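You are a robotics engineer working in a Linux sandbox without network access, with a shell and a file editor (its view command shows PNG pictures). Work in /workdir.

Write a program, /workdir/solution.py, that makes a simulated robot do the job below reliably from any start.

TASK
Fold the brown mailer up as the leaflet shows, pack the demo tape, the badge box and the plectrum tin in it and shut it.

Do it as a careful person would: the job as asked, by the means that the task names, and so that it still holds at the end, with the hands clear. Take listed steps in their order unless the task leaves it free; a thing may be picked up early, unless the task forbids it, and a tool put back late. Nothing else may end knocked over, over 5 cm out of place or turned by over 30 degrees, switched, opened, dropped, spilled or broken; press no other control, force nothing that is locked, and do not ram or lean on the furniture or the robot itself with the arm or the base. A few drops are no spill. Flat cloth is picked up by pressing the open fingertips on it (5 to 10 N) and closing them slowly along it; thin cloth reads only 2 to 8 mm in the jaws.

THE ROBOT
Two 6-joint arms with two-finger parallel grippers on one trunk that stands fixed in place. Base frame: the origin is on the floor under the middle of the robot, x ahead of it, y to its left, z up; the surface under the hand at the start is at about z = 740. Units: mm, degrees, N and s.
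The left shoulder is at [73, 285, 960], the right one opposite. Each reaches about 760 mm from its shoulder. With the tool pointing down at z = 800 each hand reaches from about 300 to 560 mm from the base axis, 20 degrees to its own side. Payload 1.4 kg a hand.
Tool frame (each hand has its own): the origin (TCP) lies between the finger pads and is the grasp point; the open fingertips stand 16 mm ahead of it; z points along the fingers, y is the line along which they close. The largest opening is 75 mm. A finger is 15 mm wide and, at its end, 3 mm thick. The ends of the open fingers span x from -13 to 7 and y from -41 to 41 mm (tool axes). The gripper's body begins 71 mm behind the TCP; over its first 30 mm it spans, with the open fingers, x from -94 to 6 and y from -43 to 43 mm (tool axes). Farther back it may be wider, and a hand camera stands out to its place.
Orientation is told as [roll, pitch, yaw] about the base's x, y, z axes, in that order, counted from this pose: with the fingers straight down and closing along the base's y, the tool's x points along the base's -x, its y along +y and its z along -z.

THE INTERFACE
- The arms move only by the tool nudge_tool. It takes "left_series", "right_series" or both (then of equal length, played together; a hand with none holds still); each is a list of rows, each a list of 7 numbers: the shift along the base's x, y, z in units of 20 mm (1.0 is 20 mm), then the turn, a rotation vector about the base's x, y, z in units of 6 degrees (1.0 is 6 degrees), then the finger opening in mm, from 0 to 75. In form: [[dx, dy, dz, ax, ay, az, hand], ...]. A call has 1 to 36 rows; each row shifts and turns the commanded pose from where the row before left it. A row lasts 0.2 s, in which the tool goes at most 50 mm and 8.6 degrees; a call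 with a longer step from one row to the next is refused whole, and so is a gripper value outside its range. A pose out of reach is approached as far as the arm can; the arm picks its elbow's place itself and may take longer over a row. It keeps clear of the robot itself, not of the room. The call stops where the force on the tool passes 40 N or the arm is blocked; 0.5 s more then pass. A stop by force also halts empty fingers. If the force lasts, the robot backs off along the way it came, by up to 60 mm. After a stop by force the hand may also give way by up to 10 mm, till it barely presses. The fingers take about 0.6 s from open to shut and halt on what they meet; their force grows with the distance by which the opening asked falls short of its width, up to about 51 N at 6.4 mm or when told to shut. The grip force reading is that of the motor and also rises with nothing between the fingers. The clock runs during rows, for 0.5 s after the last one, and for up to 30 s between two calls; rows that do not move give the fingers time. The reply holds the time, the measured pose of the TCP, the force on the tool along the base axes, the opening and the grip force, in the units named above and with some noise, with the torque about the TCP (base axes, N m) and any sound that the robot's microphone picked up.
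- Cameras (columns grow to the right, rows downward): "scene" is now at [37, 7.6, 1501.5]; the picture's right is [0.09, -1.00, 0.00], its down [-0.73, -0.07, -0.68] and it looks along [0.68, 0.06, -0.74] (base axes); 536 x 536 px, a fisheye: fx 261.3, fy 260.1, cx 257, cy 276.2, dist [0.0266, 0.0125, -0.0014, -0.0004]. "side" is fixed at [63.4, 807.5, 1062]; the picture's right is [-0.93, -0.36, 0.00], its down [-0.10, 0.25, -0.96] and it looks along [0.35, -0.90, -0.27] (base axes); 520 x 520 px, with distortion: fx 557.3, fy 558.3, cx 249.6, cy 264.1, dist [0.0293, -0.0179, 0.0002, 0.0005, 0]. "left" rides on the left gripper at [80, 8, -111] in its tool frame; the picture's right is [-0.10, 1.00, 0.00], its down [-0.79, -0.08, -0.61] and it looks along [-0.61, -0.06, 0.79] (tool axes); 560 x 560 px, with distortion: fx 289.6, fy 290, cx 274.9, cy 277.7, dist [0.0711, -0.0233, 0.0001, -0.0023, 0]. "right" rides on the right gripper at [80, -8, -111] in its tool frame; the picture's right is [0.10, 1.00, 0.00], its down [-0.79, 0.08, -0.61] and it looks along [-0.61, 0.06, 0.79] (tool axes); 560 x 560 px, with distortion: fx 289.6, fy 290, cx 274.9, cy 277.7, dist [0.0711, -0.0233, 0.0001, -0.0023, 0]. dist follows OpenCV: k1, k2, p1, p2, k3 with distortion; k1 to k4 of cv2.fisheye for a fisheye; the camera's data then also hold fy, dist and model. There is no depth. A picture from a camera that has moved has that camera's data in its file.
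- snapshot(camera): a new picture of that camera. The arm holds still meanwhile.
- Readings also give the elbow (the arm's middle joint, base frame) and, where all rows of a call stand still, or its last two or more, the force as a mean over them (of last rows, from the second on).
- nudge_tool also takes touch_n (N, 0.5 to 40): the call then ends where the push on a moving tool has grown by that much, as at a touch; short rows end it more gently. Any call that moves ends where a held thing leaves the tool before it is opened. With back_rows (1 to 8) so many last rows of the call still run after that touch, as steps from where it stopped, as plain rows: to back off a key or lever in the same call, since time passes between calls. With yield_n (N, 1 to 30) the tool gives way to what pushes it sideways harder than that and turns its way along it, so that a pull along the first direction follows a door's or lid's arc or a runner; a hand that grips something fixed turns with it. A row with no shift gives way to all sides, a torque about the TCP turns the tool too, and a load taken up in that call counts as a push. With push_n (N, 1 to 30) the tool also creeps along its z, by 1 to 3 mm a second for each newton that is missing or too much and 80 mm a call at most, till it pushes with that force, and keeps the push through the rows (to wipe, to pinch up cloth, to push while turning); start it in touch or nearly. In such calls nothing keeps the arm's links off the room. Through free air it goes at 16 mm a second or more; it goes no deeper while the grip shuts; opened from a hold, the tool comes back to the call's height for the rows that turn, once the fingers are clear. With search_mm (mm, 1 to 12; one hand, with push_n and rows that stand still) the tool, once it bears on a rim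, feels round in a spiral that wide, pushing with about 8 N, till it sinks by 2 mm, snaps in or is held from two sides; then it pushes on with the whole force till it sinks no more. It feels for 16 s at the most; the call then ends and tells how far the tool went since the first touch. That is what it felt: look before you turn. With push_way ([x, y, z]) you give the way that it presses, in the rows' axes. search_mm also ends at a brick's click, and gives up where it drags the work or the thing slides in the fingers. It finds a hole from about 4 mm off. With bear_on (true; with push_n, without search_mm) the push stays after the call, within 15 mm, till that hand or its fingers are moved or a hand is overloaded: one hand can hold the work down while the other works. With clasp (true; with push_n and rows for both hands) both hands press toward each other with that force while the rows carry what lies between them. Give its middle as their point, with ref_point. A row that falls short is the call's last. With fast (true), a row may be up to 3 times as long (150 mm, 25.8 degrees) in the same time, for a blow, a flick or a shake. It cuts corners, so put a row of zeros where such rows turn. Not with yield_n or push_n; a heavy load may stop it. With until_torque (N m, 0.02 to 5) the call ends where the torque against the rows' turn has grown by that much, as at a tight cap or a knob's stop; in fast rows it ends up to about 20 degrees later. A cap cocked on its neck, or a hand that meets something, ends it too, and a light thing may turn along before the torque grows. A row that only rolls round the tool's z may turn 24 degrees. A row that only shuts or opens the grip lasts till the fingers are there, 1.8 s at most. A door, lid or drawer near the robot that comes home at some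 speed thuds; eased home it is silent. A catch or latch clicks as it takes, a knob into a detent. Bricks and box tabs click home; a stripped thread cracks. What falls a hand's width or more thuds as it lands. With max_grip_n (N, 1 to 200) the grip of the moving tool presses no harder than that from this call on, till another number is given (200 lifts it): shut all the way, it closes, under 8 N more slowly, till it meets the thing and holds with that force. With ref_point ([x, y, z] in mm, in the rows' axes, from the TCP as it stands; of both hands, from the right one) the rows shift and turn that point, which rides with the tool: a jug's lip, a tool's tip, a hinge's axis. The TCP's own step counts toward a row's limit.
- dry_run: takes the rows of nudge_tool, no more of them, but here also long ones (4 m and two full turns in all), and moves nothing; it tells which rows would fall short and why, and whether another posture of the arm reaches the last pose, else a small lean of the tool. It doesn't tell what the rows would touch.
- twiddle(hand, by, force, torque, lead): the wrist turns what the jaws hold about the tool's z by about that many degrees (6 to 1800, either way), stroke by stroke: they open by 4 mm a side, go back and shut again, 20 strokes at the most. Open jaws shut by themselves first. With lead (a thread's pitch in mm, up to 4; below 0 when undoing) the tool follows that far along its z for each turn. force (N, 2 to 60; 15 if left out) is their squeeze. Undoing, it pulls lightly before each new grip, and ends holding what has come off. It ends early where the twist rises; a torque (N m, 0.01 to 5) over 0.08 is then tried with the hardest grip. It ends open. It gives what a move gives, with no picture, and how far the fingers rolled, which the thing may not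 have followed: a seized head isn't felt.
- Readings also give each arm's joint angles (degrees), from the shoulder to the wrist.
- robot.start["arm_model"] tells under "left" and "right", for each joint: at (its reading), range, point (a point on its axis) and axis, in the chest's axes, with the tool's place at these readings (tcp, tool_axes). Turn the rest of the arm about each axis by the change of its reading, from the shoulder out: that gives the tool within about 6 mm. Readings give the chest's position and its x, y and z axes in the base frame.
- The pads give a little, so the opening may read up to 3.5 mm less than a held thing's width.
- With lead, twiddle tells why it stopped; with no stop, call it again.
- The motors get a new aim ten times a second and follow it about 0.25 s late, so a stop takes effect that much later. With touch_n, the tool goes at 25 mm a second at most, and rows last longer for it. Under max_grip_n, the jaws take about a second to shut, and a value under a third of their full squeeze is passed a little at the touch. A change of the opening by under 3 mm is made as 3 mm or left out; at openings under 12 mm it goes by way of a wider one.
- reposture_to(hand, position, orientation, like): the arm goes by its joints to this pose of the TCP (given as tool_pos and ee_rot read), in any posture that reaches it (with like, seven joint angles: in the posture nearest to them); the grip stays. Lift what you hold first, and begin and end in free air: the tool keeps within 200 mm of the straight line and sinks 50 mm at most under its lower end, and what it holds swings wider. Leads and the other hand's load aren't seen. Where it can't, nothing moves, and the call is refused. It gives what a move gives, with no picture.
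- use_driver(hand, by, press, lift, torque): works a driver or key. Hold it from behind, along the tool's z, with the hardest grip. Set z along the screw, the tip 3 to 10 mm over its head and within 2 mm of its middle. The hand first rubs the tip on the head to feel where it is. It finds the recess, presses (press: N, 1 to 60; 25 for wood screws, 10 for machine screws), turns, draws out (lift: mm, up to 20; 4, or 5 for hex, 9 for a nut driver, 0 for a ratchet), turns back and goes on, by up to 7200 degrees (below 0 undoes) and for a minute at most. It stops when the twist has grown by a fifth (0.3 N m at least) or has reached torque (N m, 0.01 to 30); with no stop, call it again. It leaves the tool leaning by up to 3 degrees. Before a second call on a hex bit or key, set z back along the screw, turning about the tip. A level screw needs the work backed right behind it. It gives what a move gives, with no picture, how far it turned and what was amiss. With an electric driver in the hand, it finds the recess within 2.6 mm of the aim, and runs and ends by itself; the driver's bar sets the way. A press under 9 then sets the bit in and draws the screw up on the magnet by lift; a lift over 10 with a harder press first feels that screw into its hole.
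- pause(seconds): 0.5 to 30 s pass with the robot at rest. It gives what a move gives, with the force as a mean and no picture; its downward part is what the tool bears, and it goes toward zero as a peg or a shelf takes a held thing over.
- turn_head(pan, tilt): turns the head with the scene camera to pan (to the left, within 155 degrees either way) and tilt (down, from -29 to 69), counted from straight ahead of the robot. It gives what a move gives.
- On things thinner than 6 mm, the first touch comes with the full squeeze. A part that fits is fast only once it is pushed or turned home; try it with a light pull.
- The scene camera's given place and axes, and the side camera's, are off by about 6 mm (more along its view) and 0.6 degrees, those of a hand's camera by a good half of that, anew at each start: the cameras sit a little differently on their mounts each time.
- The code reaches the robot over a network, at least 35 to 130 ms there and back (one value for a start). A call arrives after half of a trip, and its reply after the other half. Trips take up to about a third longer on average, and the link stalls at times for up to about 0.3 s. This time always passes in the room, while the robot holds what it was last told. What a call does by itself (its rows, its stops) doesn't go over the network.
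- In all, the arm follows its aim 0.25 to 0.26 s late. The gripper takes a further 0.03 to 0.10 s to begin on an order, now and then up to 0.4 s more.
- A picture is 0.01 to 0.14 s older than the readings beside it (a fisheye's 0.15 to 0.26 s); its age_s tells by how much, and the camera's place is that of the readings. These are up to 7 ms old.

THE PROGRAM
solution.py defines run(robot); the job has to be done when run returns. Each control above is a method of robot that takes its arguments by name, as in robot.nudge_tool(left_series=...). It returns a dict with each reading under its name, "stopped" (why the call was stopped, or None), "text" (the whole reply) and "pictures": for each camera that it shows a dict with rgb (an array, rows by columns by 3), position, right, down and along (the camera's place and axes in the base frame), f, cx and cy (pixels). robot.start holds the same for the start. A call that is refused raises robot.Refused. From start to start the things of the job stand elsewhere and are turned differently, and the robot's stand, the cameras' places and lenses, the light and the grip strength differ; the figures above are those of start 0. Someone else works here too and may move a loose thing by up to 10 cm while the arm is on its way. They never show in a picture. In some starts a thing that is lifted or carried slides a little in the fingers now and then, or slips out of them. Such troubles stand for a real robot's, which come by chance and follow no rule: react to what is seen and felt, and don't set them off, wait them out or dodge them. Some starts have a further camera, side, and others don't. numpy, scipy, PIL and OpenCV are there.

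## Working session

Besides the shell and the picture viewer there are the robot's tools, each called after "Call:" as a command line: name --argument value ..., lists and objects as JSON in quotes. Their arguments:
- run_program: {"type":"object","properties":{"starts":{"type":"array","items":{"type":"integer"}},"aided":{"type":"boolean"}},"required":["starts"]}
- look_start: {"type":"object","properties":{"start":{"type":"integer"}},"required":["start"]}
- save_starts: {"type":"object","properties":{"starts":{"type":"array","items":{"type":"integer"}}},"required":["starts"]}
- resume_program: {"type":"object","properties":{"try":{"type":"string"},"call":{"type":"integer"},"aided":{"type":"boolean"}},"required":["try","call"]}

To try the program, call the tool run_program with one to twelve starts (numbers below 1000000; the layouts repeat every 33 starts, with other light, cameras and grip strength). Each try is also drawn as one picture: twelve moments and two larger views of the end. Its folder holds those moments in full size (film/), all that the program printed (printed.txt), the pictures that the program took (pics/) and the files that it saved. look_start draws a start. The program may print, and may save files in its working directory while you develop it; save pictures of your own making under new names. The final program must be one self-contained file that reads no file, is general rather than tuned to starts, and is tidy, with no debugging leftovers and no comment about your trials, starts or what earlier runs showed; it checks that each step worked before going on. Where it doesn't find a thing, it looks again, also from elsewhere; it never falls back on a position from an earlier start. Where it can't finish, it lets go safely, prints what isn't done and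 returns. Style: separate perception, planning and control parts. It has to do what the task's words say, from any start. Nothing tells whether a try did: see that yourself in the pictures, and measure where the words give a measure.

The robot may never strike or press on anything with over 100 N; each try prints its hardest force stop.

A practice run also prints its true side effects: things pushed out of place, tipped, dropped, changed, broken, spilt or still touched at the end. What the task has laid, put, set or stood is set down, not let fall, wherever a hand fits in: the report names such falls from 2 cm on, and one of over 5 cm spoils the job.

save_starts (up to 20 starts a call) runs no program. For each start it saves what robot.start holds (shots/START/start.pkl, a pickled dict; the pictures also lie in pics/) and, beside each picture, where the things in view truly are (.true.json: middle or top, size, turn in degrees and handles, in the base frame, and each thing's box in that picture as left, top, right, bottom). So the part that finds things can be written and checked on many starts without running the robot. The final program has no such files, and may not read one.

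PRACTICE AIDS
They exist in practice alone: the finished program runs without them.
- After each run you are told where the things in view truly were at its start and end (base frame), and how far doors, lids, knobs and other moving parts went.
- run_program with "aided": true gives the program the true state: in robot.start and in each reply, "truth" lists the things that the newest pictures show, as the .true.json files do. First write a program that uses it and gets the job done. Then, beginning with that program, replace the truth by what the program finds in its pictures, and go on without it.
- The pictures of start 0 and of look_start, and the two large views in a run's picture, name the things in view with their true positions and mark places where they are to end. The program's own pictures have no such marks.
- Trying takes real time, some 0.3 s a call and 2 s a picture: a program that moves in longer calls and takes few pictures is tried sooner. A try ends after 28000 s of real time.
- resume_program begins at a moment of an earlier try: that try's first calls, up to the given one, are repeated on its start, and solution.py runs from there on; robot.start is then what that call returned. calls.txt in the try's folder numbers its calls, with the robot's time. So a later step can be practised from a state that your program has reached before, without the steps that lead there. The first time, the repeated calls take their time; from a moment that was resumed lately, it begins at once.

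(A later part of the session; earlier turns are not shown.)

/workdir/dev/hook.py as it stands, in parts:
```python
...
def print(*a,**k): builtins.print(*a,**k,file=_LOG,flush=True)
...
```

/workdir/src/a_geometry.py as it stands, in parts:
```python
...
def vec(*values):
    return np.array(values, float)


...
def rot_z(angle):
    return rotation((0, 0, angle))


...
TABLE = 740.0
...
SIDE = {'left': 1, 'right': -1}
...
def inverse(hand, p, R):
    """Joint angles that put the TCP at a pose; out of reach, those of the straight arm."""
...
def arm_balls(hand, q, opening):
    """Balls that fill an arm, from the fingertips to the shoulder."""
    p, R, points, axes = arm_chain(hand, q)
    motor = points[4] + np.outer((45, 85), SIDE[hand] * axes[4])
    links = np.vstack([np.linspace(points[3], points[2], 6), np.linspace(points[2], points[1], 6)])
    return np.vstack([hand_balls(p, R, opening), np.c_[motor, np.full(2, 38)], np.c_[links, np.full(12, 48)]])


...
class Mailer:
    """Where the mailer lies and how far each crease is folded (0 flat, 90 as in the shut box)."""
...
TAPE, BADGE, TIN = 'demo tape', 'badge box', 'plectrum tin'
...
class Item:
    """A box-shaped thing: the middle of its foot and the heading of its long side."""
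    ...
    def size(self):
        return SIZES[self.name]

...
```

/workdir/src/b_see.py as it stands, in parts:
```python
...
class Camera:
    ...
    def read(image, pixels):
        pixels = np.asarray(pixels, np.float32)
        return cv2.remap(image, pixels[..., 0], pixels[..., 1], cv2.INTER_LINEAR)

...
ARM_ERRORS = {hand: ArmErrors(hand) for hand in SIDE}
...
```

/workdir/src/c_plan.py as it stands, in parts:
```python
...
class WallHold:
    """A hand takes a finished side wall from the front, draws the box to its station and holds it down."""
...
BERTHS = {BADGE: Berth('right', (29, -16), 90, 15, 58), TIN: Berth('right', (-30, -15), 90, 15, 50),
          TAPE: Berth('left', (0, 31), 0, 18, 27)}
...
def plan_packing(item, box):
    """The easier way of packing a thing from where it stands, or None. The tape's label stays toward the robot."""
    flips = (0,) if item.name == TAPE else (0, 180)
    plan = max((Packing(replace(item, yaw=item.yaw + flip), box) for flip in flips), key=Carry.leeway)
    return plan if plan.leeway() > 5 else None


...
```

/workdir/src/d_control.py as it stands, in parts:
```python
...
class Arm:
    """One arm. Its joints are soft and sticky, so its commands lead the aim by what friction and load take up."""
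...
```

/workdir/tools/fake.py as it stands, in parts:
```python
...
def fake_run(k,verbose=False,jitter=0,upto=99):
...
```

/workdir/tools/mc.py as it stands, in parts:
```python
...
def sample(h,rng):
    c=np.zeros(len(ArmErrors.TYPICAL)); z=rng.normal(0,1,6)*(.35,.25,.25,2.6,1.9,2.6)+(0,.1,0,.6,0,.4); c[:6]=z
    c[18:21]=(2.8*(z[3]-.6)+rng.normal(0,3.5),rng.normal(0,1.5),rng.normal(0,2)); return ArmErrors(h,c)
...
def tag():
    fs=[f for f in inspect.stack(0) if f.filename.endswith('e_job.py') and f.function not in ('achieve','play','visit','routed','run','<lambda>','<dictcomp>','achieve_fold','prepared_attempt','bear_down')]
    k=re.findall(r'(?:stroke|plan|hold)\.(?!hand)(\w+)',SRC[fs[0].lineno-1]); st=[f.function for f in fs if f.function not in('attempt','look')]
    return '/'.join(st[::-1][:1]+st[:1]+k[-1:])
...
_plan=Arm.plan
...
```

View /workdir/tmp/m.png

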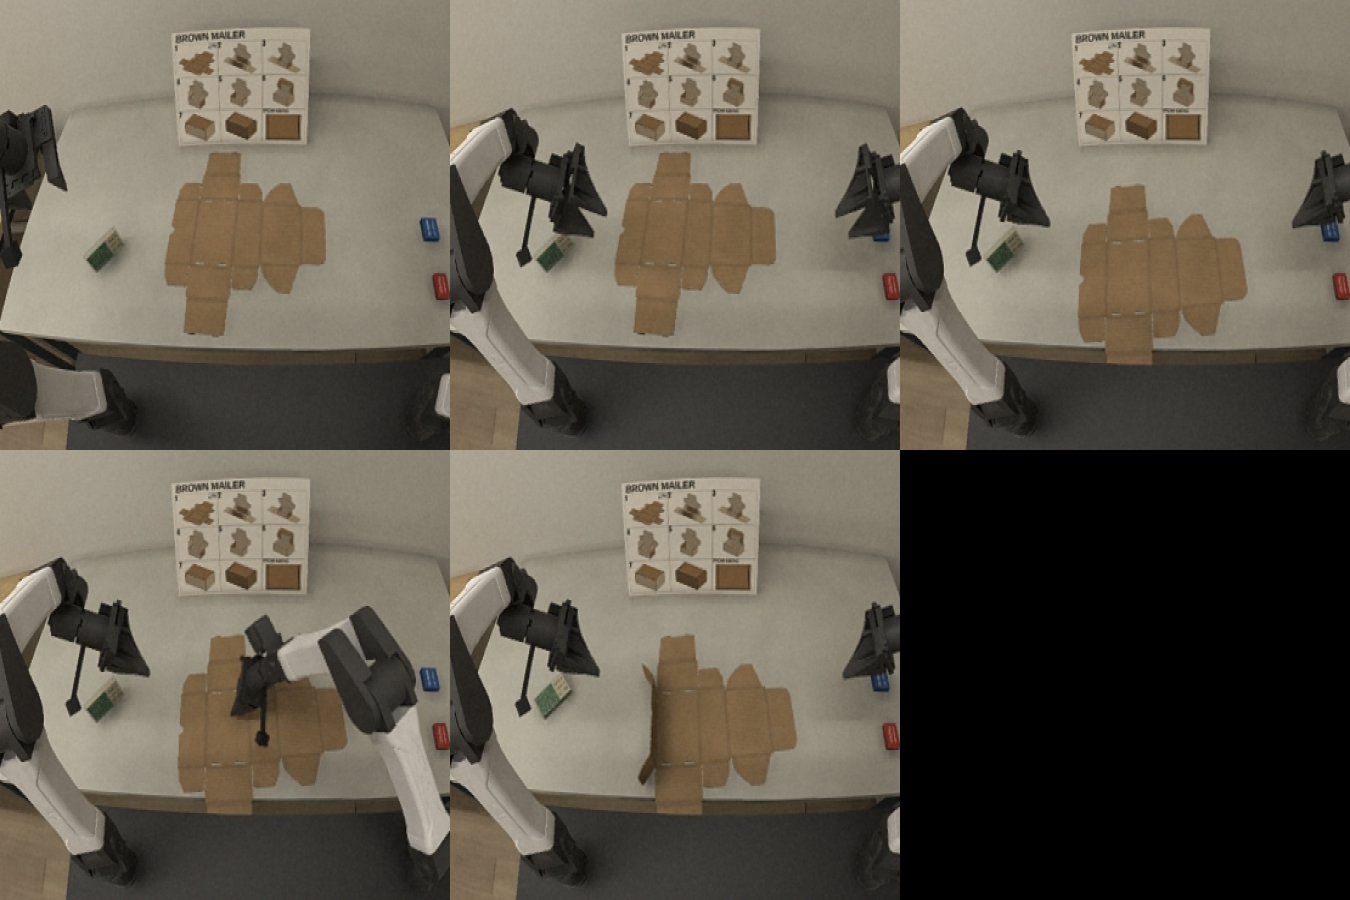

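```bash
cd /workdir && cat > tools/sweep.py <<'EOF'
# clearance of the arms to candidate parking spots over all strokes after make_room
exec(open("/workdir/tools/mc.py").read().rsplit("if __name__",1)[0])
B=[]
def plan(self,ways):
    aims=_plan(self,ways); t=tag()
    if not t.startswith(('make_room','pack')):
        for a in aims:
            b=arm_balls(self.hand,inverse(self.hand,a.p,a.R),a.opening); b=b[(b[:,2]-b[:,3]<860)&(abs(b[:,1])>300)]
            B.extend((*x,t) for x in b)
    return aims
Arm.plan=plan
def one(i):
    global W,J; W={};J={}; B.clear(); rng=np.random.default_rng(1000+i)
    for h in SIDE: ARM_ERRORS[h]=sample(h,rng)
    import io,contextlib
    with contextlib.redirect_stdout(io.StringIO()): fake_run(i%33,False,1.5,99)
    return list(B)
with Pool() as P: A=sum(P.map(one,range(int(sys.argv[1]))),[])
pickle.dump(A,open('/workdir/tmp/sweep.pkl','wb'))
EOF
cat > tools/sweep2.py <<'EOF'
exec(open('/workdir/tools/lib.py').read())
A=pickle.load(open('/workdir/tmp/sweep.pkl','rb')); P=np.array([a[:4] for a in A]); T=[a[4] for a in A]
for name,yaws in ((TAPE,(-45,-25)),(BADGE,(0,))):
  s=SIDE[BERTHS[name].hand]
  for y in (450,470,500,535,570):
    for yaw in yaws:
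      out=[]
      for x in range(319,576,36):
        it=Item(name,vec(x,y*s,TABLE),yaw); l=(P[:,:3]-it.foot-(0,0,it.size[2]/2))@rot_z(yaw); d=np.linalg.norm(np.maximum(abs(l)-it.size/2,0),axis=1)-P[:,3]; k=d.argmin()
        ok=bool(plan_packing(it,Mailer(*WallHold.STATION)))
        out.append(f"{x}:{d[k]:.0f}{'' if ok else 'x'}"+(f"[{T[k].split('/')[0][5:]}/{T[k].split('/')[-1]}]" if d[k]<15 else ''))
      print(name[:4],y,yaw,*out)
EOF
time python3 tools/sweep.py 33; python3 tools/sweep2.py
```

```text
demo 450 -45 319:-5[front/fold] 355:-15[front/fold] 391:-28[front/fold] 427:-35[front/fold] 463:-30[front/fold] 499:-16[front/fold] 535:5[side/scoop] 571:24
demo 450 -25 319:-7[front/fold] 355:-20[front/fold] 391:-32[front/fold] 427:-35[front/fold] 463:-29[front/fold] 499:-14[front/fold] 535:-0[side/scoop] 571:11[side/scoop]
demo 470 -45 319:1[front/fold] 355:-13[front/fold] 391:-28[front/fold] 427:-35[front/fold] 463:-20[front/fold] 499:-2[front/fold] 535:15 571:35
demo 470 -25 319:1[front/fold] 355:-13[front/fold] 391:-28[front/fold] 427:-26[front/fold] 463:-11[front/fold] 499:1[side/scoop] 535:11[side/scoop] 571:23
demo 500 -45 319:19 355:5[front/fold] 391:-10[front/fold] 427:-17[front/fold] 463:-2[side/scoop] 499:12[side/scoop] 535:32 571:54x
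demo 500 -25 319:24 355:8[front/fold] 391:-5[front/fold] 427:1[front/fold] 463:9[side/scoop] 499:20 535:32 571:45
demo 535 -45 319:47 355:33 391:19 427:16 463:19 499:32 535:53 571:77x
demo 535 -25 319:52 355:39 391:27 427:27 463:33 499:46 535:60 571:74x
demo 570 -45 319:73 355:61 391:46 427:45 463:48 499:59 535:77x 571:100x
demo 570 -25 319:80 355:65 391:56 427:57 463:62 499:75 535:90 571:104x
badg 450 0 319:35 355:15 391:14[front/approach] 427:14[front/approach] 463:17 499:17 535:31 571:58
badg 470 0 319:46 355:31 391:23 427:18 463:17 499:18 535:32 571:58
badg 500 0 319:56 355:42 391:33 427:28 463:28 499:28 535:40 571:64
badg 535 0 319:75 355:64 391:56 427:52 463:52 499:52 535:62 571:80x
badg 570 0 319:101 355:92 391:85 427:82 463:82 499:82 535:89 571:101x
real	4m53.342s
user	8m36.290s
sys	0m0.950s
```

```bash
cd /workdir; wc -l src/*.py; grep -n "def parking_spots" -A45 src/c_plan.py; grep -n "out_of_the_way" -B1 -A14 src/c_plan.py | head -120
```

```text
   300 src/a_geometry.py
   535 src/b_see.py
   779 src/c_plan.py
   206 src/d_control.py
   540 src/e_job.py
  2360 total
734:def parking_spots(item, others, swept):
735-    """Places at the table's end from which a thing can be packed later, the nearest first."""
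736-    side, box = SIDE[BERTHS[item.name].hand], Mailer(*WallHold.STATION)
737-    yaws = (-45, -65, -25) if item.name == TAPE else (0, -30)
738-    spots = [Item(item.name, vec(x, y * side, TABLE), yaw) for x in range(355, 540, 36) for y in (470, 535)
739-             for yaw in yaws]
740-    spots = [spot for spot in vacant(spots, others) if out_of_the_way(spot, swept) and plan_packing(spot, box)]
741-    return sorted(spots, key=lambda spot: np.linalg.norm(spot.foot - item.foot))
742-
743-
744-def stopovers(item, others):
745-    """Places within easier reach, for a thing that no single carry brings to a parking spot."""
746-    toward = unit(vec(400, 440 * SIDE[BERTHS[item.name].hand], TABLE) - item.foot)
747-    return vacant([Item(item.name, item.foot + distance * rot_z(swerve) @ toward, item.yaw)
748-                   for distance in (110, 60) for swerve in (0, 40, -40)], others)
749-
750-
751-def drawing_out(item):
752-    """Shut fingers bear on a low thing that lies partly under the deck, and draw it ahead."""
753-    tops = item.at(np.array([(x, y, 1) for x in (-0.25, 0.25) for y in (-0.25, 0.25)]))
754-    spot = Way(tops[tops[:, 0].argmax()], rot_y(20) @ TOOL_DOWN)
755-    end = spot.but(vec(240 - item.foot[0], 0, 0))
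756-    return [spot.but(vec(60, 0, 100), opening=0), spot.but(vec(25, 0, 14)), spot.but(8 * UP, step=8),
757-            spot.but(force=-5 * UP, rows=4), end.but(force=vec(3, 0, -5), step=8), end.but(rows=2), end.but(90 * UP)]
758-
759-
760-def vacant(spots, others):
761-    return [spot for spot in spots if all(np.linalg.norm(spot.foot - other.foot) > 92 for other in others)]
762-
763-
764-def plan_parking(item, spots, room):
765-    """The easiest carry of a thing to one of the spots, or None."""
766-    hand, best, best_rating = BERTHS[item.name].hand, None, -np.inf
767-    turns, flips, cants = ((0, 180), (0,), (0, 11, -11)) if item.name == TAPE else ((0, 90, 180, 270), (0, 180), (0,))
768-    for cant, turn, lean in itertools.product(cants, turns, (0, 15, -15, 30, -28, 45)):
769-        grip = grip_on(item, turn, lean, cant)
770-        if leeway(hand, grip) < 3 or cant and best and not best.cant:
771-            continue
772-        crowded = max(4 - room.clearance(hand, grip.but(10 * UP), 75), 0)
773-        for (rank, spot), flip in itertools.product(enumerate(spots[:6]), flips):
774-            plan = Carry(hand, item, replace(spot, yaw=spot.yaw + flip), turn, lean, cant)
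775-            free = min(plan.leeway(), leeway(hand, plan.leave[-1]) + 5)
776-            rating = min(free, 20) - abs(lean) / 10 - 4 * (turn % 180 > 0) - rank / 2 - 2 * crowded
777-            if free > 3 and rating > best_rating:
778-                best, best_rating = plan, rating
779-    return best
727-
728:def out_of_the_way(item, swept):
729-    """Whether a thing stands clear of the points that the mailer sweeps, and of where the hands work on it."""
730-    gap = cKDTree(swept[:, :2]).query(item.at(ITEM_POINTS)[:, :2])[0].min()
731-    return gap > 45 and abs(item.foot[1]) > 450
732-
733-
734-def parking_spots(item, others, swept):
735-    """Places at the table's end from which a thing can be packed later, the nearest first."""
736-    side, box = SIDE[BERTHS[item.name].hand], Mailer(*WallHold.STATION)
737-    yaws = (-45, -65, -25) if item.name == TAPE else (0, -30)
738-    spots = [Item(item.name, vec(x, y * side, TABLE), yaw) for x in range(355, 540, 36) for y in (470, 535)
739-             for yaw in yaws]
740:    spots = [spot for spot in vacant(spots, others) if out_of_the_way(spot, swept) and plan_packing(spot, box)]
741-    return sorted(spots, key=lambda spot: np.linalg.norm(spot.foot - item.foot))
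742-
743-
744-def stopovers(item, others):
745-    """Places within easier reach, for a thing that no single carry brings to a parking spot."""
746-    toward = unit(vec(400, 440 * SIDE[BERTHS[item.name].hand], TABLE) - item.foot)
747-    return vacant([Item(item.name, item.foot + distance * rot_z(swerve) @ toward, item.yaw)
748-                   for distance in (110, 60) for swerve in (0, 40, -40)], others)
749-
750-
751-def drawing_out(item):
752-    """Shut fingers bear on a low thing that lies partly under the deck, and draw it ahead."""
753-    tops = item.at(np.array([(x, y, 1) for x in (-0.25, 0.25) for y in (-0.25, 0.25)]))
754-    spot = Way(tops[tops[:, 0].argmax()], rot_y(20) @ TOOL_DOWN)
```

```bash
cd /workdir; cat src/c_plan.py
```

```text
# ======================================================================================
# Planning: free moves, and the strokes that push, fold and carry
# ======================================================================================


@dataclass
class Way:
    """A pose for the fingertips, and how to get there.

    With pad (1 or -1) the pose is that of the finger on this side of the tool's y. On the way the hand comes to
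    exert the torque and the force, the latter at the point `at` if that is given. step is in mm a row.
    """
    p: np.ndarray
    R: np.ndarray
    opening: float = None
    force: np.ndarray = field(default_factory=ZERO.copy)
    torque: np.ndarray = field(default_factory=ZERO.copy)
    at: np.ndarray = None
    pad: float = 0
    step: float = 30
    rows: int = None

    def but(self, shift=ZERO, **changes):
        return replace(self, p=self.p + shift, **changes)

    def back(self, distance, **changes):
        return self.but(-distance * self.R[:, 2], **changes)

    def raised(self, height):
        return self.but(max(height - self.p[2], 0) * UP)

    def centred(self):
        """The same pose, told by the middle between the fingertips."""
        return self.but(-self.pad * self.opening / 2 * self.R[:, 1], pad=0) if self.pad else self


def pad_toward(R, way):
    """Which finger of a tool stands toward this way."""
    return np.sign(R[:, 1] @ way)


def leaning(angle, toward, upright=UP):
    c, n = cos_sin(angle)
    return c * upright + n * toward


def at_ease(hand, p, tilt):
    """The pose at p with the fingers down, tilted away from the shoulder."""
    return Way(vec(*p), rot_z(heading(p - shoulder(hand))) @ rot_y(-tilt) @ TOOL_DOWN)


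def leeway(hand, *ways):
    """How freely an arm takes these poses: degrees to a joint's limit, or mm from the hand to the robot's stand.

    Beyond the arm's reach it is less by the mm that are missing.
    """
    def one(p, R):
        q = ARM_ERRORS[hand].readings_for(p, R, 0)
        joints = min((q - JOINT_RANGE[:, 0]).min(), (JOINT_RANGE[:, 1] - q).min())
        if joints < 1.5:
            joints -= np.linalg.norm(ARM_ERRORS[hand].true_pose(q, 0)[0] - p)
        x, _, z, radius = hand_balls(*forward(hand, q), 75).T
        return min(joints, (np.maximum(x - STAND_FRONT, z - STAND_TOP) - radius).min())
    return min(one(way.centred().p - way.R @ TIP, way.R) for way in ways)


def sight_of(item, way):
    """How well the hand's camera, in this pose, sees a thing: mm past the deck, or degrees inside the frame."""
    eye = way.p + way.R @ EYE
    off_axis = math.degrees(math.acos(min(unit(item.foot - eye) @ way.R @ GAZE, 1)))
    return min(past_deck(eye, item.at(ITEM_POINTS)).min(), 36 - off_axis)


def in_sight(hand, item, look):
    """A pose for looking at a thing, moved ahead and up where the robot's stand is in the way."""
    def rating(way):
        return min(sight_of(item, way), leeway(hand, way))

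    shifted = [look.but(vec(ahead, 0, up)) for ahead in (0, 20, 40, 60, 80) for up in (0, 20, 40)]
    return next((way for way in shifted if rating(way) > 8), None) or max(shifted, key=rating)


def stowed(hand):
    """Out of the head camera's view of the table."""
    return at_ease(hand, vec(330, 400 * SIDE[hand], 1100), 30)


def watching(hand):
    """With the hand's camera on the middle of the table."""
    return Way(vec(358, 240 * SIDE[hand], 978), tool_axes(vec(-0.1, 0.78 * SIDE[hand], 0.62), vec(-1, 0, 0)))


def peering(box):
    """With the right hand's camera looking down into the box."""
    return Way(box.at('base', 40, -30, 190), tool_axes(box.way('base', 0.25, 0, 1), box.way('base', 0.3, -1)))


def searching(hand):
    """Poses from which a hand's camera sees the strip that the stand hides, and then its half of the table."""
    strip = [Way(vec(255, y * SIDE[hand], 855), rot_y(28) @ TOOL_DOWN) for y in (170, 400)]
    spots = [at_ease(hand, vec(x, y * SIDE[hand], 960), tilt) for x, y, tilt in ((400, 480, 5), (440, 180, 10))]
    return strip + [spot.but(R=spot.R @ rot_z(roll)) for spot in spots for roll in (0, 80, -80)]


def calibration_views(hand, centre, count, seed):
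    """Varied poses, well above the table, in which the hand's camera looks at a spot; near ones follow each other."""
    random, views = np.random.default_rng(seed), []
    while len(views) < count:
        p = random.uniform((300, -60, 850), (520, 260, 900)) * (1, SIDE[hand], 1)
        lean, camera = (rot_z(angle)[:, 0] for angle in random.uniform(0, 360, 2))
        R = tool_axes(leaning(random.uniform(0, 65), lean), camera)
        eye, sight = p + R @ EYE, R @ GAZE
        if sight[2] > -0.6 or eye[2] < 880 or eye[0] < 200 or (p + R @ (-95, 0, -64))[2] < 840:
            continue
        view, spot = Way(p, R, 75), eye + sight * (TABLE - eye[2]) / sight[2]
        if np.linalg.norm(spot - centre) < 110 and leeway(hand, view) > 12:
            views.append(view)
    ordered = [stowed(hand)]
    while views:
        distances = [abs(posture(hand, view) - posture(hand, ordered[-1])).max() for view in views]
        ordered.append(views.pop(np.argmin(distances)))
    return ordered[1:]


def posture(hand, way):
    return inverse(hand, way.p - way.R @ TIP, way.R)


def glide(hand, start, end, straight):
    """Poses a row apart, in which the joints turn evenly; with straight the fingertips keep to a line."""
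    first, last = posture(hand, start), posture(hand, end)
    count = 1 + int(max(np.linalg.norm(end.p - start.p) / 40, np.linalg.norm(last - first) / 8))
    ways = []
    for share in np.arange(1, count) / count:
        p, R = forward(hand, first + share * (last - first))
        ways.append(Way(start.p + share * (end.p - start.p) if straight else p + R @ TIP, R, rows=1))
    return ways + [Way(end.p, end.R, rows=1)]


PANEL_POINTS = {name: np.vstack([np.argwhere(raster[::9, ::9])[:, ::-1] * 9 - Rim.RASTER, PANELS[name][3]])
                for name, raster in RIM.rasters.items()}
ITEM_POINTS = np.mgrid[-0.5:0.5:9j, -0.5:0.5:5j, 0.3:1:4j].reshape(3, -1).T
LEAFLET = 675


def mailer_points(mailer):
    frames = {name: mailer.frame(name) for name in PANELS}
    return np.vstack([p + PANEL_POINTS[name] @ R[:, :2].T for name, (R, p) in frames.items()])


class Room:
    """What an arm keeps clear of: the table, the leaflet at its back, the work and the balls of the other arm."""

    def __init__(self, mailers, items, balls):
        points = [*map(mailer_points, mailers), *(item.at(ITEM_POINTS) for item in items)]
        self.work, self.balls = cKDTree(np.vstack([ZERO, *points])), balls

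    def clearance(self, hand, way, opening):
        balls = arm_balls(hand, posture(hand, way), opening)
        centres = balls[:, :3]
        gaps = (self.work.query(centres)[0], centres[:, 2] - TABLE,
                np.maximum(LEAFLET - centres[:, 0], centres[:, 2] - 1000),
                (cdist(centres, self.balls[:, :3]) - self.balls[:, 3]).min(1))
        return (np.min(gaps, 0) - balls[:, 3]).min()

    def risk(self, hand, path, opening):
        """Zero for a path that keeps its distance, or at least gains it as it leaves its ends."""
        gaps = np.array([self.clearance(hand, way, opening) for way in path])
        leeways = np.array([leeway(hand, way) for way in path])
        rows = np.arange(len(path))
        wanted = np.minimum(np.minimum(gaps[0] + 4 * rows, gaps[-1] + 4 * rows[::-1]), 20) - 2
        cramped = np.maximum(min(leeways[0], leeways[-1], 4) - leeways, 0)
        return (np.maximum(wanted - gaps, 0) ** 2).sum() + 100 * cramped.sum()

    def route(self, hand, start, end):
        """Ways that lead through free air from one pose to another."""
        opening = start.opening if end.opening is None else end.opening
        end = end.but(opening=opening).centred()
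        aside = at_ease(hand, vec(340, 330 * SIDE[hand], 980), 15)
        detours = [[], *([start.raised(height), end.raised(height)] for height in (860, 930, 1000, 1060)), [aside],
                   [start.raised(930), aside, end.raised(930)], [start.back(60), aside, end.back(60)]]
        best, least = None, np.inf
        for detour, straight in itertools.product(detours, (True, False)):
            knots = [start, *detour, end]
            path = [way for a, b in zip(knots, knots[1:]) for way in glide(hand, a, b, straight)]
            risk = self.risk(hand, [start, *path], max(start.opening, opening))
            if risk < least:
                best, least = path, risk
            if least == 0:
                break
        best[len(best) // 3].opening = opening
        return best + best[-1:]


def pressing(spot, force):
    """Come down on a spot with shut fingers and hold it down."""
    return [spot.but(100 * UP, opening=0), spot.but(10 * UP), spot.but(step=4), spot.but(force=-force * UP, rows=5)]


def flat_station(side):
    """Where the blank lies while its long walls are folded: its front toward the hand at that side."""
    return 370, -105 * side, -90 + 87 * side


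def box_station(x):
    """Where the box stands from then on: its front toward the robot."""
    return x, 0, -90


def offset_from(mailer, station):
    """Distance and turn by which the mailer is off a station."""
    return np.linalg.norm(mailer.pos[:2] - station[:2]), abs(wrap(mailer.yaw - station[2]))


def slid(blank, station, share):
    """The flat blank on its way to a station: it gets there before it has turned all the way."""
    return blank.placed(*blank.toward(station, min(1.6 * share, 1)).pos[:2], blank.toward(station, share).yaw)


class Shove:
    """Two fingertips bear on the flat blank and slide it toward a station."""
    SPOTS = [(0, -88), (0, 180), (0, 262), *((s * x, y) for s in BOX_SIDES for x, y in ((60, -88), (125, 0), (200, 0)))]

    def __init__(self, blank, station, table_edge):
        self.blank, self.station, self.nearest = blank, station, max(table_edge, 240)
        choices = itertools.product(itertools.permutations(self.SPOTS, 2), (1, 0.7, 0.45, 0.25))
        spots, share = max(choices, key=lambda choice: self.rating(*choice))
        distance, turn = offset_from(slid(blank, station, share), (*blank.pos[:2], blank.yaw))
        shares = np.linspace(0, share, 3 + int(max(distance / 10, turn / 4)))
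        tracks = {hand: [self.finger(hand, spot, s) for s in shares] for hand, spot in zip(SIDE, spots)}
        self.approach = {hand: pressing(track[0], 8) for hand, track in tracks.items()}
        self.stages = []
        for stage in np.array_split(np.arange(1, len(shares)), 1 + len(shares) // 7):
            ways = {hand: [track[k].but(force=5 * unit(track[k].p - track[k - 1].p + 1e-6) - 8 * UP, rows=1)
                           for k in stage] for hand, track in tracks.items()}
            self.stages.append((ways, slid(blank, station, shares[stage[-1]])))

    @staticmethod
    def catch_up(ways, lags):
        """Further ways for those fingers that friction has held back a little."""
        return {hand: [ways[hand][-1].but(lag, rows=5)] for hand, lag in lags.items() if 14 < np.linalg.norm(lag) < 35}

    @staticmethod
    def leave(here):
        return [here.but(force=-8 * UP, rows=2), here.but(15 * UP, step=8), here.but(90 * UP)]

    def finger(self, hand, spot, share):
        p = slid(self.blank, self.station, share).at('base', *spot, CARD / 2)
        return at_ease(hand, p, np.interp(np.linalg.norm((p - shoulder(hand))[:2]), (400, 600), (4, 35)))

    def rating(self, spots, share):
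        worst = 20
        for s in (0, share / 2, share):
            a, b = (self.finger(hand, spot, s) for hand, spot in zip(SIDE, spots))
            worst = min(worst, leeway('left', a, a.but(100 * UP)), leeway('right', b, b.but(100 * UP)),
                        (min(a.p[0], b.p[0]) - self.nearest) / 2, (a.p[1] - b.p[1] - 150) / 4)
        return worst + 30 * share + math.dist(*spots) / 40 if worst > 6 else worst - 100


class FrontFold:
    """A pad catches the front wall's cut edge and lifts it; the shut fingers then get under it and fold it over."""
    HEIGHT = 73

    def __init__(self, blank, side, force=19):
        self.blank, self.x = blank, -30 * side
        self.outward, self.camera = blank.way('base', 0, -1), blank.way('base', -side, 0)
        self.hinge = blank.at('base', self.x, -56.5, -CARD / 2)
        holder = tool_axes(leaning(40, blank.way('base', -0.25 * side, 1)), vec(-1, 0, 0))
        self.hold = pressing(Way(blank.at('base', -self.x, 8, CARD / 2), holder), 22)
        edge, under = self.edge, self.under
        self.approach = [edge(0, 14, height=80, opening=75)]
        self.catch = [edge(0, 14, height=14, step=20), edge(0, 12, height=-1.5, step=5),
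                      edge(0, 0, 3, -1.5, height=-1.5, step=6), edge(0, 0, 7, -2, height=-1, rows=2)]
        self.lift = [edge(8.25 * k, 0, 7, min(1.8 * k, 4.5), rows=1) for k in (1, 2, 3, 4)]
        self.lower = [edge(20, 0, 4.9, 2.2, rows=1), edge(8, 0, 2.3, rows=1), edge(8, 16, rows=2)]
        self.start_over = [edge(33, 16, rows=2)]
        self.fold = [[edge(27, 22), under(24, 100, 50, opening=0, rows=6), under(5, 88, 55, step=15),
                      under(7, 62, 55, step=8)],
                     [under(*key, rows=2) for key in ((20, 58, 55, 1), (35, 55, 55, 2.5), (50, 55, 50, 3.5),
                                                      (70, 55, 45, 4), (90, 55, 40, 4))],
                     [under(angle, 55, 38, 4, rows=2) for angle in (110, 130, 145)],
                     [under(152, 55, 38, 12, rows=3), under(157, 55, 38, force, rows=3)]]
        self.leave = [under(angle, 55, 38, push, rows=2) for angle, push in ((140, 4), (115, 1), (90, 0), (70, 0))]
        self.leave.append(under(70, 100, 38))

    def tool(self, lean):
        return tool_axes(leaning(lean, self.outward), self.camera)

    def edge(self, angle, gap, push=0.0, lift=0.0, height=0.0, **how):
        radial, R = leaning(90 - angle, self.outward), self.tool(10)
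        return Way(self.hinge + (self.HEIGHT + gap) * radial + height * UP, R, pad=pad_toward(R, self.outward),
                   force=lift * leaning(-angle, self.outward) - push * radial, **how)

    def under(self, angle, radius, lean, force=0.0, **how):
        wall = self.blank.bent({'front': angle})
        return Way(wall.at('front', self.x, -56.5 - radius, -4), self.tool(lean),
                   force=force * wall.way('front', 0, 0, 1), **how)

    def edge_caught(self, pad):
        """Whether the pad, which now is at this place, has stayed on the edge."""
        return np.linalg.norm(pad - self.hinge) > self.HEIGHT - 13


class BackFold:
    """One hand tips the blank by its front wall so that the other gets a finger under the lid and takes hold of it.

    That hand then folds the back wall over while the first one holds the base down.
    """

    def __init__(self, mailer, side):
        self.mailer, self.side = mailer, side
        self.hold = pressing(Way(mailer.at('base', 0, -20, CARD / 2), tool_axes(
            leaning(10, mailer.way('base', -1.15 * side, -1)), mailer.way('base', -side, 0))), 22)
< truncated lines 316-499 >
...nd holds it down."""
    STATION = box_station(425)

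    def __init__(self, box, side, as_stop):
        """With as_stop the hand stands where the lid, or the lid's wing on this side, comes up against it."""
        self.result, lean = box.placed(*self.STATION), 24 if as_stop and box.angles['wing', side] < 60 else 52
        first, last = (Way(m.at('base', 87.3 * side, -12, 56), side_tool(m, side, 0, lean)) for m in (box, self.result))
        away = 45 * (UP + self.result.way('base', 0, -1))
        self.approach = [first.but(away, opening=45), first.but(step=15)]
        self.take = [first.but(opening=0, rows=3)]
        self.hold = [last.but(step=12), last.but(force=-14 * UP, at=self.result.at('base', 72 * side, 0, 48), rows=5)]
        self.leave = [last.but(rows=3), last.but(opening=45, rows=3), last.but(away)]


def lid_tool(box, side, lid):
    """Orientation that comes at the lid from one side, in its plane."""
    c, n = cos_sin(68)
    shape = box.bent({'lid': lid})
    return tool_axes(shape.way('lid', side * n, c), shape.way('lid', side * c, -n))


class LidLift:
    """The shut fingers get behind the lid, which lies back, and push it over till it stays nearly upright."""

    def __init__(self, box, side, top):
        R = rot_z(-6 * side) @ lid_tool(box, side, 0)

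        def behind(angle, force):
            shape = box.bent({'lid': angle})
            return Way(shape.at('lid', 98 * side, 192, -5), R, force=force * shape.way('lid', 0, 0, 1), rows=2)

        self.approach = [Way(box.at('base', 180 * side, 140, 130), R, 0), Way(box.at('base', 170 * side, 140, 100), R),
                         Way(box.at('base', 98 * side, 140, 100), R)]
        self.push = [behind(-45, 0.5), behind(-30, 1.5), behind(-15, 1.8), behind(2, 1.8), behind(top, 2)]
        self.leave = [behind(top - 12, 1), behind(top - 27, 0)]
        self.leave.append(self.leave[-1].but(box.way('base', 80 * side, 0), rows=None))


class WingFold:
    """One finger swings a wing of the lid forward; the other comes behind the lid, and they squeeze the wing over.

    The lid gives way till it leans on the other hand, at about the angle STOP.
    """
    STOP = 11

    def __init__(self, box, side):
        lid = box.angles['lid']
        R = lid_tool(box, side, max(lid + 5, -3))
        pad = pad_toward(R, box.way('lid', 0, 0, 1))

        def at(x, z, opening=62, wing=0, force=0.0, give=0, rows=None):
            shape = box.bent({('wing', side): wing, 'lid': lid + give * (self.STOP - lid)})
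            return Way(shape.at('lid', x * side, 186, z), R, opening, force * shape.way(('wing', side), 0, 0, 1),
                       pad=pad, rows=rows)

        if box.angles['wing', side] < 35:
            self.approach = [at(172, -15), at(126, -12)]
            swing = [at(126, 0, 62, 0, 0.5, 0, 2), at(122, 20, 62, 25, 1.5, 1, 4), at(111, 35, 62, 50, 2.5, 1, 3),
                     at(95, 40, 62, 70, 3, 0.7, 2), at(79, 39, 62, 88, 3.5, 0.3, 2)]
        else:
            self.approach = [at(172, 34), at(130, 34)]
            swing = [at(79, 36, 62, 88, 1, rows=5)]
        self.fold = [swing, [at(60, 31, 42, 120, 4, rows=4)], [at(52, 17, 21, 150, 3, rows=4)],
                     [at(52, 7, 10, 165, 1.5, rows=3)]]
        self.leave = [at(60, 31, 42, 120, 1, rows=4), at(80, 40, rows=3), at(110, 40), at(172, 40)]


class FlapFold:
    """A hand takes the tuck flap by its faces and bends it forward."""

    def __init__(self, box, side):
        self.box, self.side = box, side
        grip = self.held(0, 18)
        around = Way(self.held(box.angles['lid'], box.angles['flap']).p, grip.R)
        self.approach = [around.back(55, opening=70), around.but(step=15)]
        self.take = [grip.but(opening=0, rows=5)]
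        self.fold = [[self.bend(*key)] for key in ((-8, 50), (-20, 80), (-30, 100), (-40, 116))]
        self.ease = [self.held(-30, 90), self.held(-20, 68)]

    def held(self, lid, flap):
        c, n = cos_sin(31)
        shape = self.box.bent({'lid': lid, 'flap': flap})
        return Way(*shape.pinch('flap', (30 * self.side, 268), (self.side * n, c), (self.side, 0)))

    def bend(self, lid, flap):
        """The grip at these angles, with the load that both creases take there."""
        shape = self.box.bent({'lid': lid, 'flap': flap})
        flap_moment = 0.0035 * min(flap, 20 + 0.344 * flap)
        lid_moment = 0.0037 * max(lid - self.box.angles['lid'], 0.344 * lid - 20)
        return self.held(lid, flap).but(force=(lid_moment - flap_moment) / 0.11 * shape.way('lid', 0, 0, 1),
                                        torque=flap_moment * shape.way('base', 1, 0),
                                        at=shape.at('lid', 20 * self.side, 239))


class Closing:
    """The open fingers straddle the lid's edge: one curls the flap in behind the front wall, one presses the lid down.

    The other hand bears on the far side wall's top meanwhile, with the notch between its fingertips.
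    """

    def __init__(self, box, side):
        self.box, self.side = box, side
        notch = Way(box.at('base', -89 * side, -15, 69), side_tool(box, -side, 55, 45))
        self.hold = [notch.back(60, opening=16), notch.back(14), notch.but(2 * UP, step=5),
                     notch.but(force=-18 * UP, rows=3)]
        self.unhold = [notch.but(rows=2), notch.back(60), notch.back(60).but(box.way('base', -90 * side, 0, 60))]
        self.pad = pad_toward(self.tool(0), box.way('base', 0, -1))
        lid, flap = box.angles['lid'], box.angles['flap']
        on_flap, on_lid = self.on_flap, self.on_lid
        tilt = max(range(14, 45, 5), key=lambda t: min(leeway(HAND_AT[side], on_flap(lid, flap, t, gap=30)), 15))
        self.approach = [on_flap(lid, flap, tilt, gap=30), on_flap(lid, flap, tilt, 0.5, step=8)]
        keys = ((min(lid + 9, 5), flap + 8, tilt - 2), (20, flap + 10, 3), (32, flap + 8, -5), (41, flap + 8))
        self.swing = [[on_flap(*key, down=1.5, step=12)] for key in keys if key[0] > lid]
        self.tuck = [[on_flap(*key[:2], down=2.2, inward=key[2], rows=3)]
                     for key in ((41, 85, 0.8), (42, 100, 1.7), (45, 114, 2.5), (53, 115, 2.5), (60, 115, 2.5))]
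        self.tuck += [[on_lid(68, 17, 51, 3)], [on_lid(76, 5, 54, 3.5)]]
        self.spread = [on_lid(78, 2, 75, 3.5)]
        self.press = [[on_lid(90, 2, 75, 5)], [on_lid(90, 2, 75, 8)]]
        self.leave = [on_lid(90, 2, 75, 0), on_lid(90, 2, 75, 0).but(70 * UP, rows=7)]

    def tool(self, frontward):
        own_side = self.box.way('base', self.side, 0)
        return tool_axes(leaning(28, own_side, leaning(frontward, self.box.way('base', 0, -1))), own_side)

    def contacts(self, lid, flap, gap=0):
        shape, x = self.box.bent({'lid': lid, 'flap': flap}), -12 * self.side
        return shape.at('flap', x, 285, -CARD / 2 - gap), shape.at('lid', x, 193, -CARD / 2)

    def on_flap(self, lid, flap, frontward=None, down=0.0, inward=0.0, gap=0, **how):
        """The front finger on the flap. Without frontward the other one lies on the lid."""
        front, rear = self.contacts(lid, flap, gap)
        opening = 75
        if frontward is None:
            frontward, opening = lid - 90 + flap / 2, min(np.linalg.norm(front - rear), 75)
        return Way(front, self.tool(frontward), opening, self.box.way('base', 0, inward, -down), pad=self.pad, **how)

    def on_lid(self, lid, frontward, opening, down):
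        return Way(self.contacts(lid, 0)[1], self.tool(frontward), opening, -down * UP, pad=-self.pad, rows=3)


@dataclass
class Berth:
    """A thing's place in the box, and the grip in which a hand takes it there."""
    hand: str
    spot: tuple
    yaw: float
    lean: float
    opening: float

    def item(self, name, box):
        return Item(name, box.at('base', *self.spot, CARD / 2), box.yaw + self.yaw)


BERTHS = {BADGE: Berth('right', (29, -16), 90, 15, 58), TIN: Berth('right', (-30, -15), 90, 15, 50),
          TAPE: Berth('left', (0, 31), 0, 18, 27)}


def grip_on(item, turn, lean, cant=0):
    """Fingertip pose on a thing, with the camera and the wrist's lean toward its heading plus turn.

    With cant the shut fingers tip the thing by that angle about its heading.
    """
    toward, tipped = rot_z(item.yaw + turn)[:, 0], rotation(cant * rot_z(item.yaw)[:, 0])
    height = item.size[2] - (22 if item.name == TAPE else 12) + max(abs(lean) - 20, 0) / 8
    return Way(item.foot + height * tipped @ UP, tipped @ tool_axes(leaning(lean, toward), toward))


class Carry:
    """A thing is looked at, taken, carried low and level, and set down. A canted thing is righted on the way."""

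    def __init__(self, hand, item, goal, turn, lean, cant=0):
        self.hand, self.item, self.goal, self.turn, self.lean, self.cant = hand, item, goal, turn, lean, cant
        self.grip, self.place = grip_on(item, turn, lean, cant), grip_on(goal, turn, lean)
        self.width = item.size[0 if turn % 180 else 1]
        along, across, _ = rot_z(item.yaw).T * (item.name == TAPE)
        facing = self.grip.but(-25 * across, R=rotation((30 - cant) * along) @ self.grip.R, opening=75)
        self.looks = [in_sight(hand, item, facing.back(distance)) for distance in (85, 46)]
        self.take = [self.grip.but(30 * UP, step=15), self.grip.but(step=8)]
        self.height, self.pace = (16, 14) if item.name == TAPE else (32, 22)
        self.lift = [self.grip.but(self.height * UP, step=10)]
        self.track = self.level_track(self.place)
        self.lower = [self.place.but(12 * UP, step=15), self.place.but(step=5), self.place.but(force=-UP, rows=2)]
        self.leave = [self.place.but(opening=75, rows=4), self.place.but(80 * UP, step=20)]

    def level_track(self, end):
        turn = wrap(self.goal.yaw - self.item.yaw)
        return [Way(self.grip.p + share * (end.p - self.grip.p) + self.height * UP,
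                    rot_z(share * turn) @ grip_on(self.item, self.turn, self.lean, (1 - share) * self.cant).R,
                    step=self.pace) for share in (1 / 3, 2 / 3, 1)]

    def way_back(self, here):
        """From a place on the way to where the thing stood."""
        path = [*self.lift, *self.track]
        nearest = min(range(len(path)), key=lambda k: np.linalg.norm(path[k].p - here.p))
        return [here.raised(path[nearest].p[2]), *path[nearest::-1], self.grip.but(step=6)]

    def from_place(self, item):
        """The same carry, of the thing as it has been seen from close by."""
        return Carry(self.hand, item, self.goal, self.turn, self.lean, self.cant)

    def leeway(self):
        sight = min(sight_of(self.item, look) for look in self.looks)
        return min(leeway(self.hand, *self.looks, *self.take, *self.track[:3]), sight)


class Packing(Carry):
    """A carry that ends in the box. It comes in over the side wall, in front of the lid's wings."""

    def __init__(self, item, box):
        berth, self.box = BERTHS[item.name], box
        super().__init__(berth.hand, item, berth.item(item.name, box), 180, berth.lean)
        lane = self.place.but(box.way('base', 0, -20 - berth.spot[1]))
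        beside = lane.but(box.way('base', -225 * SIDE[berth.hand] - berth.spot[0], 0))
        self.track = [*self.level_track(beside), beside.but(105 * UP, step=20), lane.but(105 * UP, step=20),
                      self.place.but(92 * UP, step=15)]
        self.leave = [self.place.but(opening=berth.opening, rows=4), self.place.but(110 * UP, step=15)]
        self.exit = [lane.but(130 * UP), beside.but(140 * UP)]

    def from_place(self, item):
        return Packing(item, self.box)


def plan_packing(item, box):
    """The easier way of packing a thing from where it stands, or None. The tape's label stays toward the robot."""
    flips = (0,) if item.name == TAPE else (0, 180)
    plan = max((Packing(replace(item, yaw=item.yaw + flip), box) for flip in flips), key=Carry.leeway)
    return plan if plan.leeway() > 5 else None


def out_of_the_way(item, swept):
    """Whether a thing stands clear of the points that the mailer sweeps, and of where the hands work on it."""
    gap = cKDTree(swept[:, :2]).query(item.at(ITEM_POINTS)[:, :2])[0].min()
    return gap > 45 and abs(item.foot[1]) > 450


def parking_spots(item, others, swept):
    """Places at the table's end from which a thing can be packed later, the nearest first."""
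    side, box = SIDE[BERTHS[item.name].hand], Mailer(*WallHold.STATION)
    yaws = (-45, -65, -25) if item.name == TAPE else (0, -30)
    spots = [Item(item.name, vec(x, y * side, TABLE), yaw) for x in range(355, 540, 36) for y in (470, 535)
             for yaw in yaws]
    spots = [spot for spot in vacant(spots, others) if out_of_the_way(spot, swept) and plan_packing(spot, box)]
    return sorted(spots, key=lambda spot: np.linalg.norm(spot.foot - item.foot))


def stopovers(item, others):
    """Places within easier reach, for a thing that no single carry brings to a parking spot."""
    toward = unit(vec(400, 440 * SIDE[BERTHS[item.name].hand], TABLE) - item.foot)
    return vacant([Item(item.name, item.foot + distance * rot_z(swerve) @ toward, item.yaw)
                   for distance in (110, 60) for swerve in (0, 40, -40)], others)


def drawing_out(item):
    """Shut fingers bear on a low thing that lies partly under the deck, and draw it ahead."""
    tops = item.at(np.array([(x, y, 1) for x in (-0.25, 0.25) for y in (-0.25, 0.25)]))
    spot = Way(tops[tops[:, 0].argmax()], rot_y(20) @ TOOL_DOWN)
    end = spot.but(vec(240 - item.foot[0], 0, 0))
    return [spot.but(vec(60, 0, 100), opening=0), spot.but(vec(25, 0, 14)), spot.but(8 * UP, step=8),
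            spot.but(force=-5 * UP, rows=4), end.but(force=vec(3, 0, -5), step=8), end.but(rows=2), end.but(90 * UP)]


def vacant(spots, others):
    return [spot for spot in spots if all(np.linalg.norm(spot.foot - other.foot) > 92 for other in others)]


def plan_parking(item, spots, room):
    """The easiest carry of a thing to one of the spots, or None."""
    hand, best, best_rating = BERTHS[item.name].hand, None, -np.inf
    turns, flips, cants = ((0, 180), (0,), (0, 11, -11)) if item.name == TAPE else ((0, 90, 180, 270), (0, 180), (0,))
    for cant, turn, lean in itertools.product(cants, turns, (0, 15, -15, 30, -28, 45)):
        grip = grip_on(item, turn, lean, cant)
        if leeway(hand, grip) < 3 or cant and best and not best.cant:
            continue
        crowded = max(4 - room.clearance(hand, grip.but(10 * UP), 75), 0)
        for (rank, spot), flip in itertools.product(enumerate(spots[:6]), flips):
            plan = Carry(hand, item, replace(spot, yaw=spot.yaw + flip), turn, lean, cant)
            free = min(plan.leeway(), leeway(hand, plan.leave[-1]) + 5)
            rating = min(free, 20) - abs(lean) / 10 - 4 * (turn % 180 > 0) - rank / 2 - 2 * crowded
            if free > 3 and rating > best_rating:
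                best, best_rating = plan, rating
    return best
```

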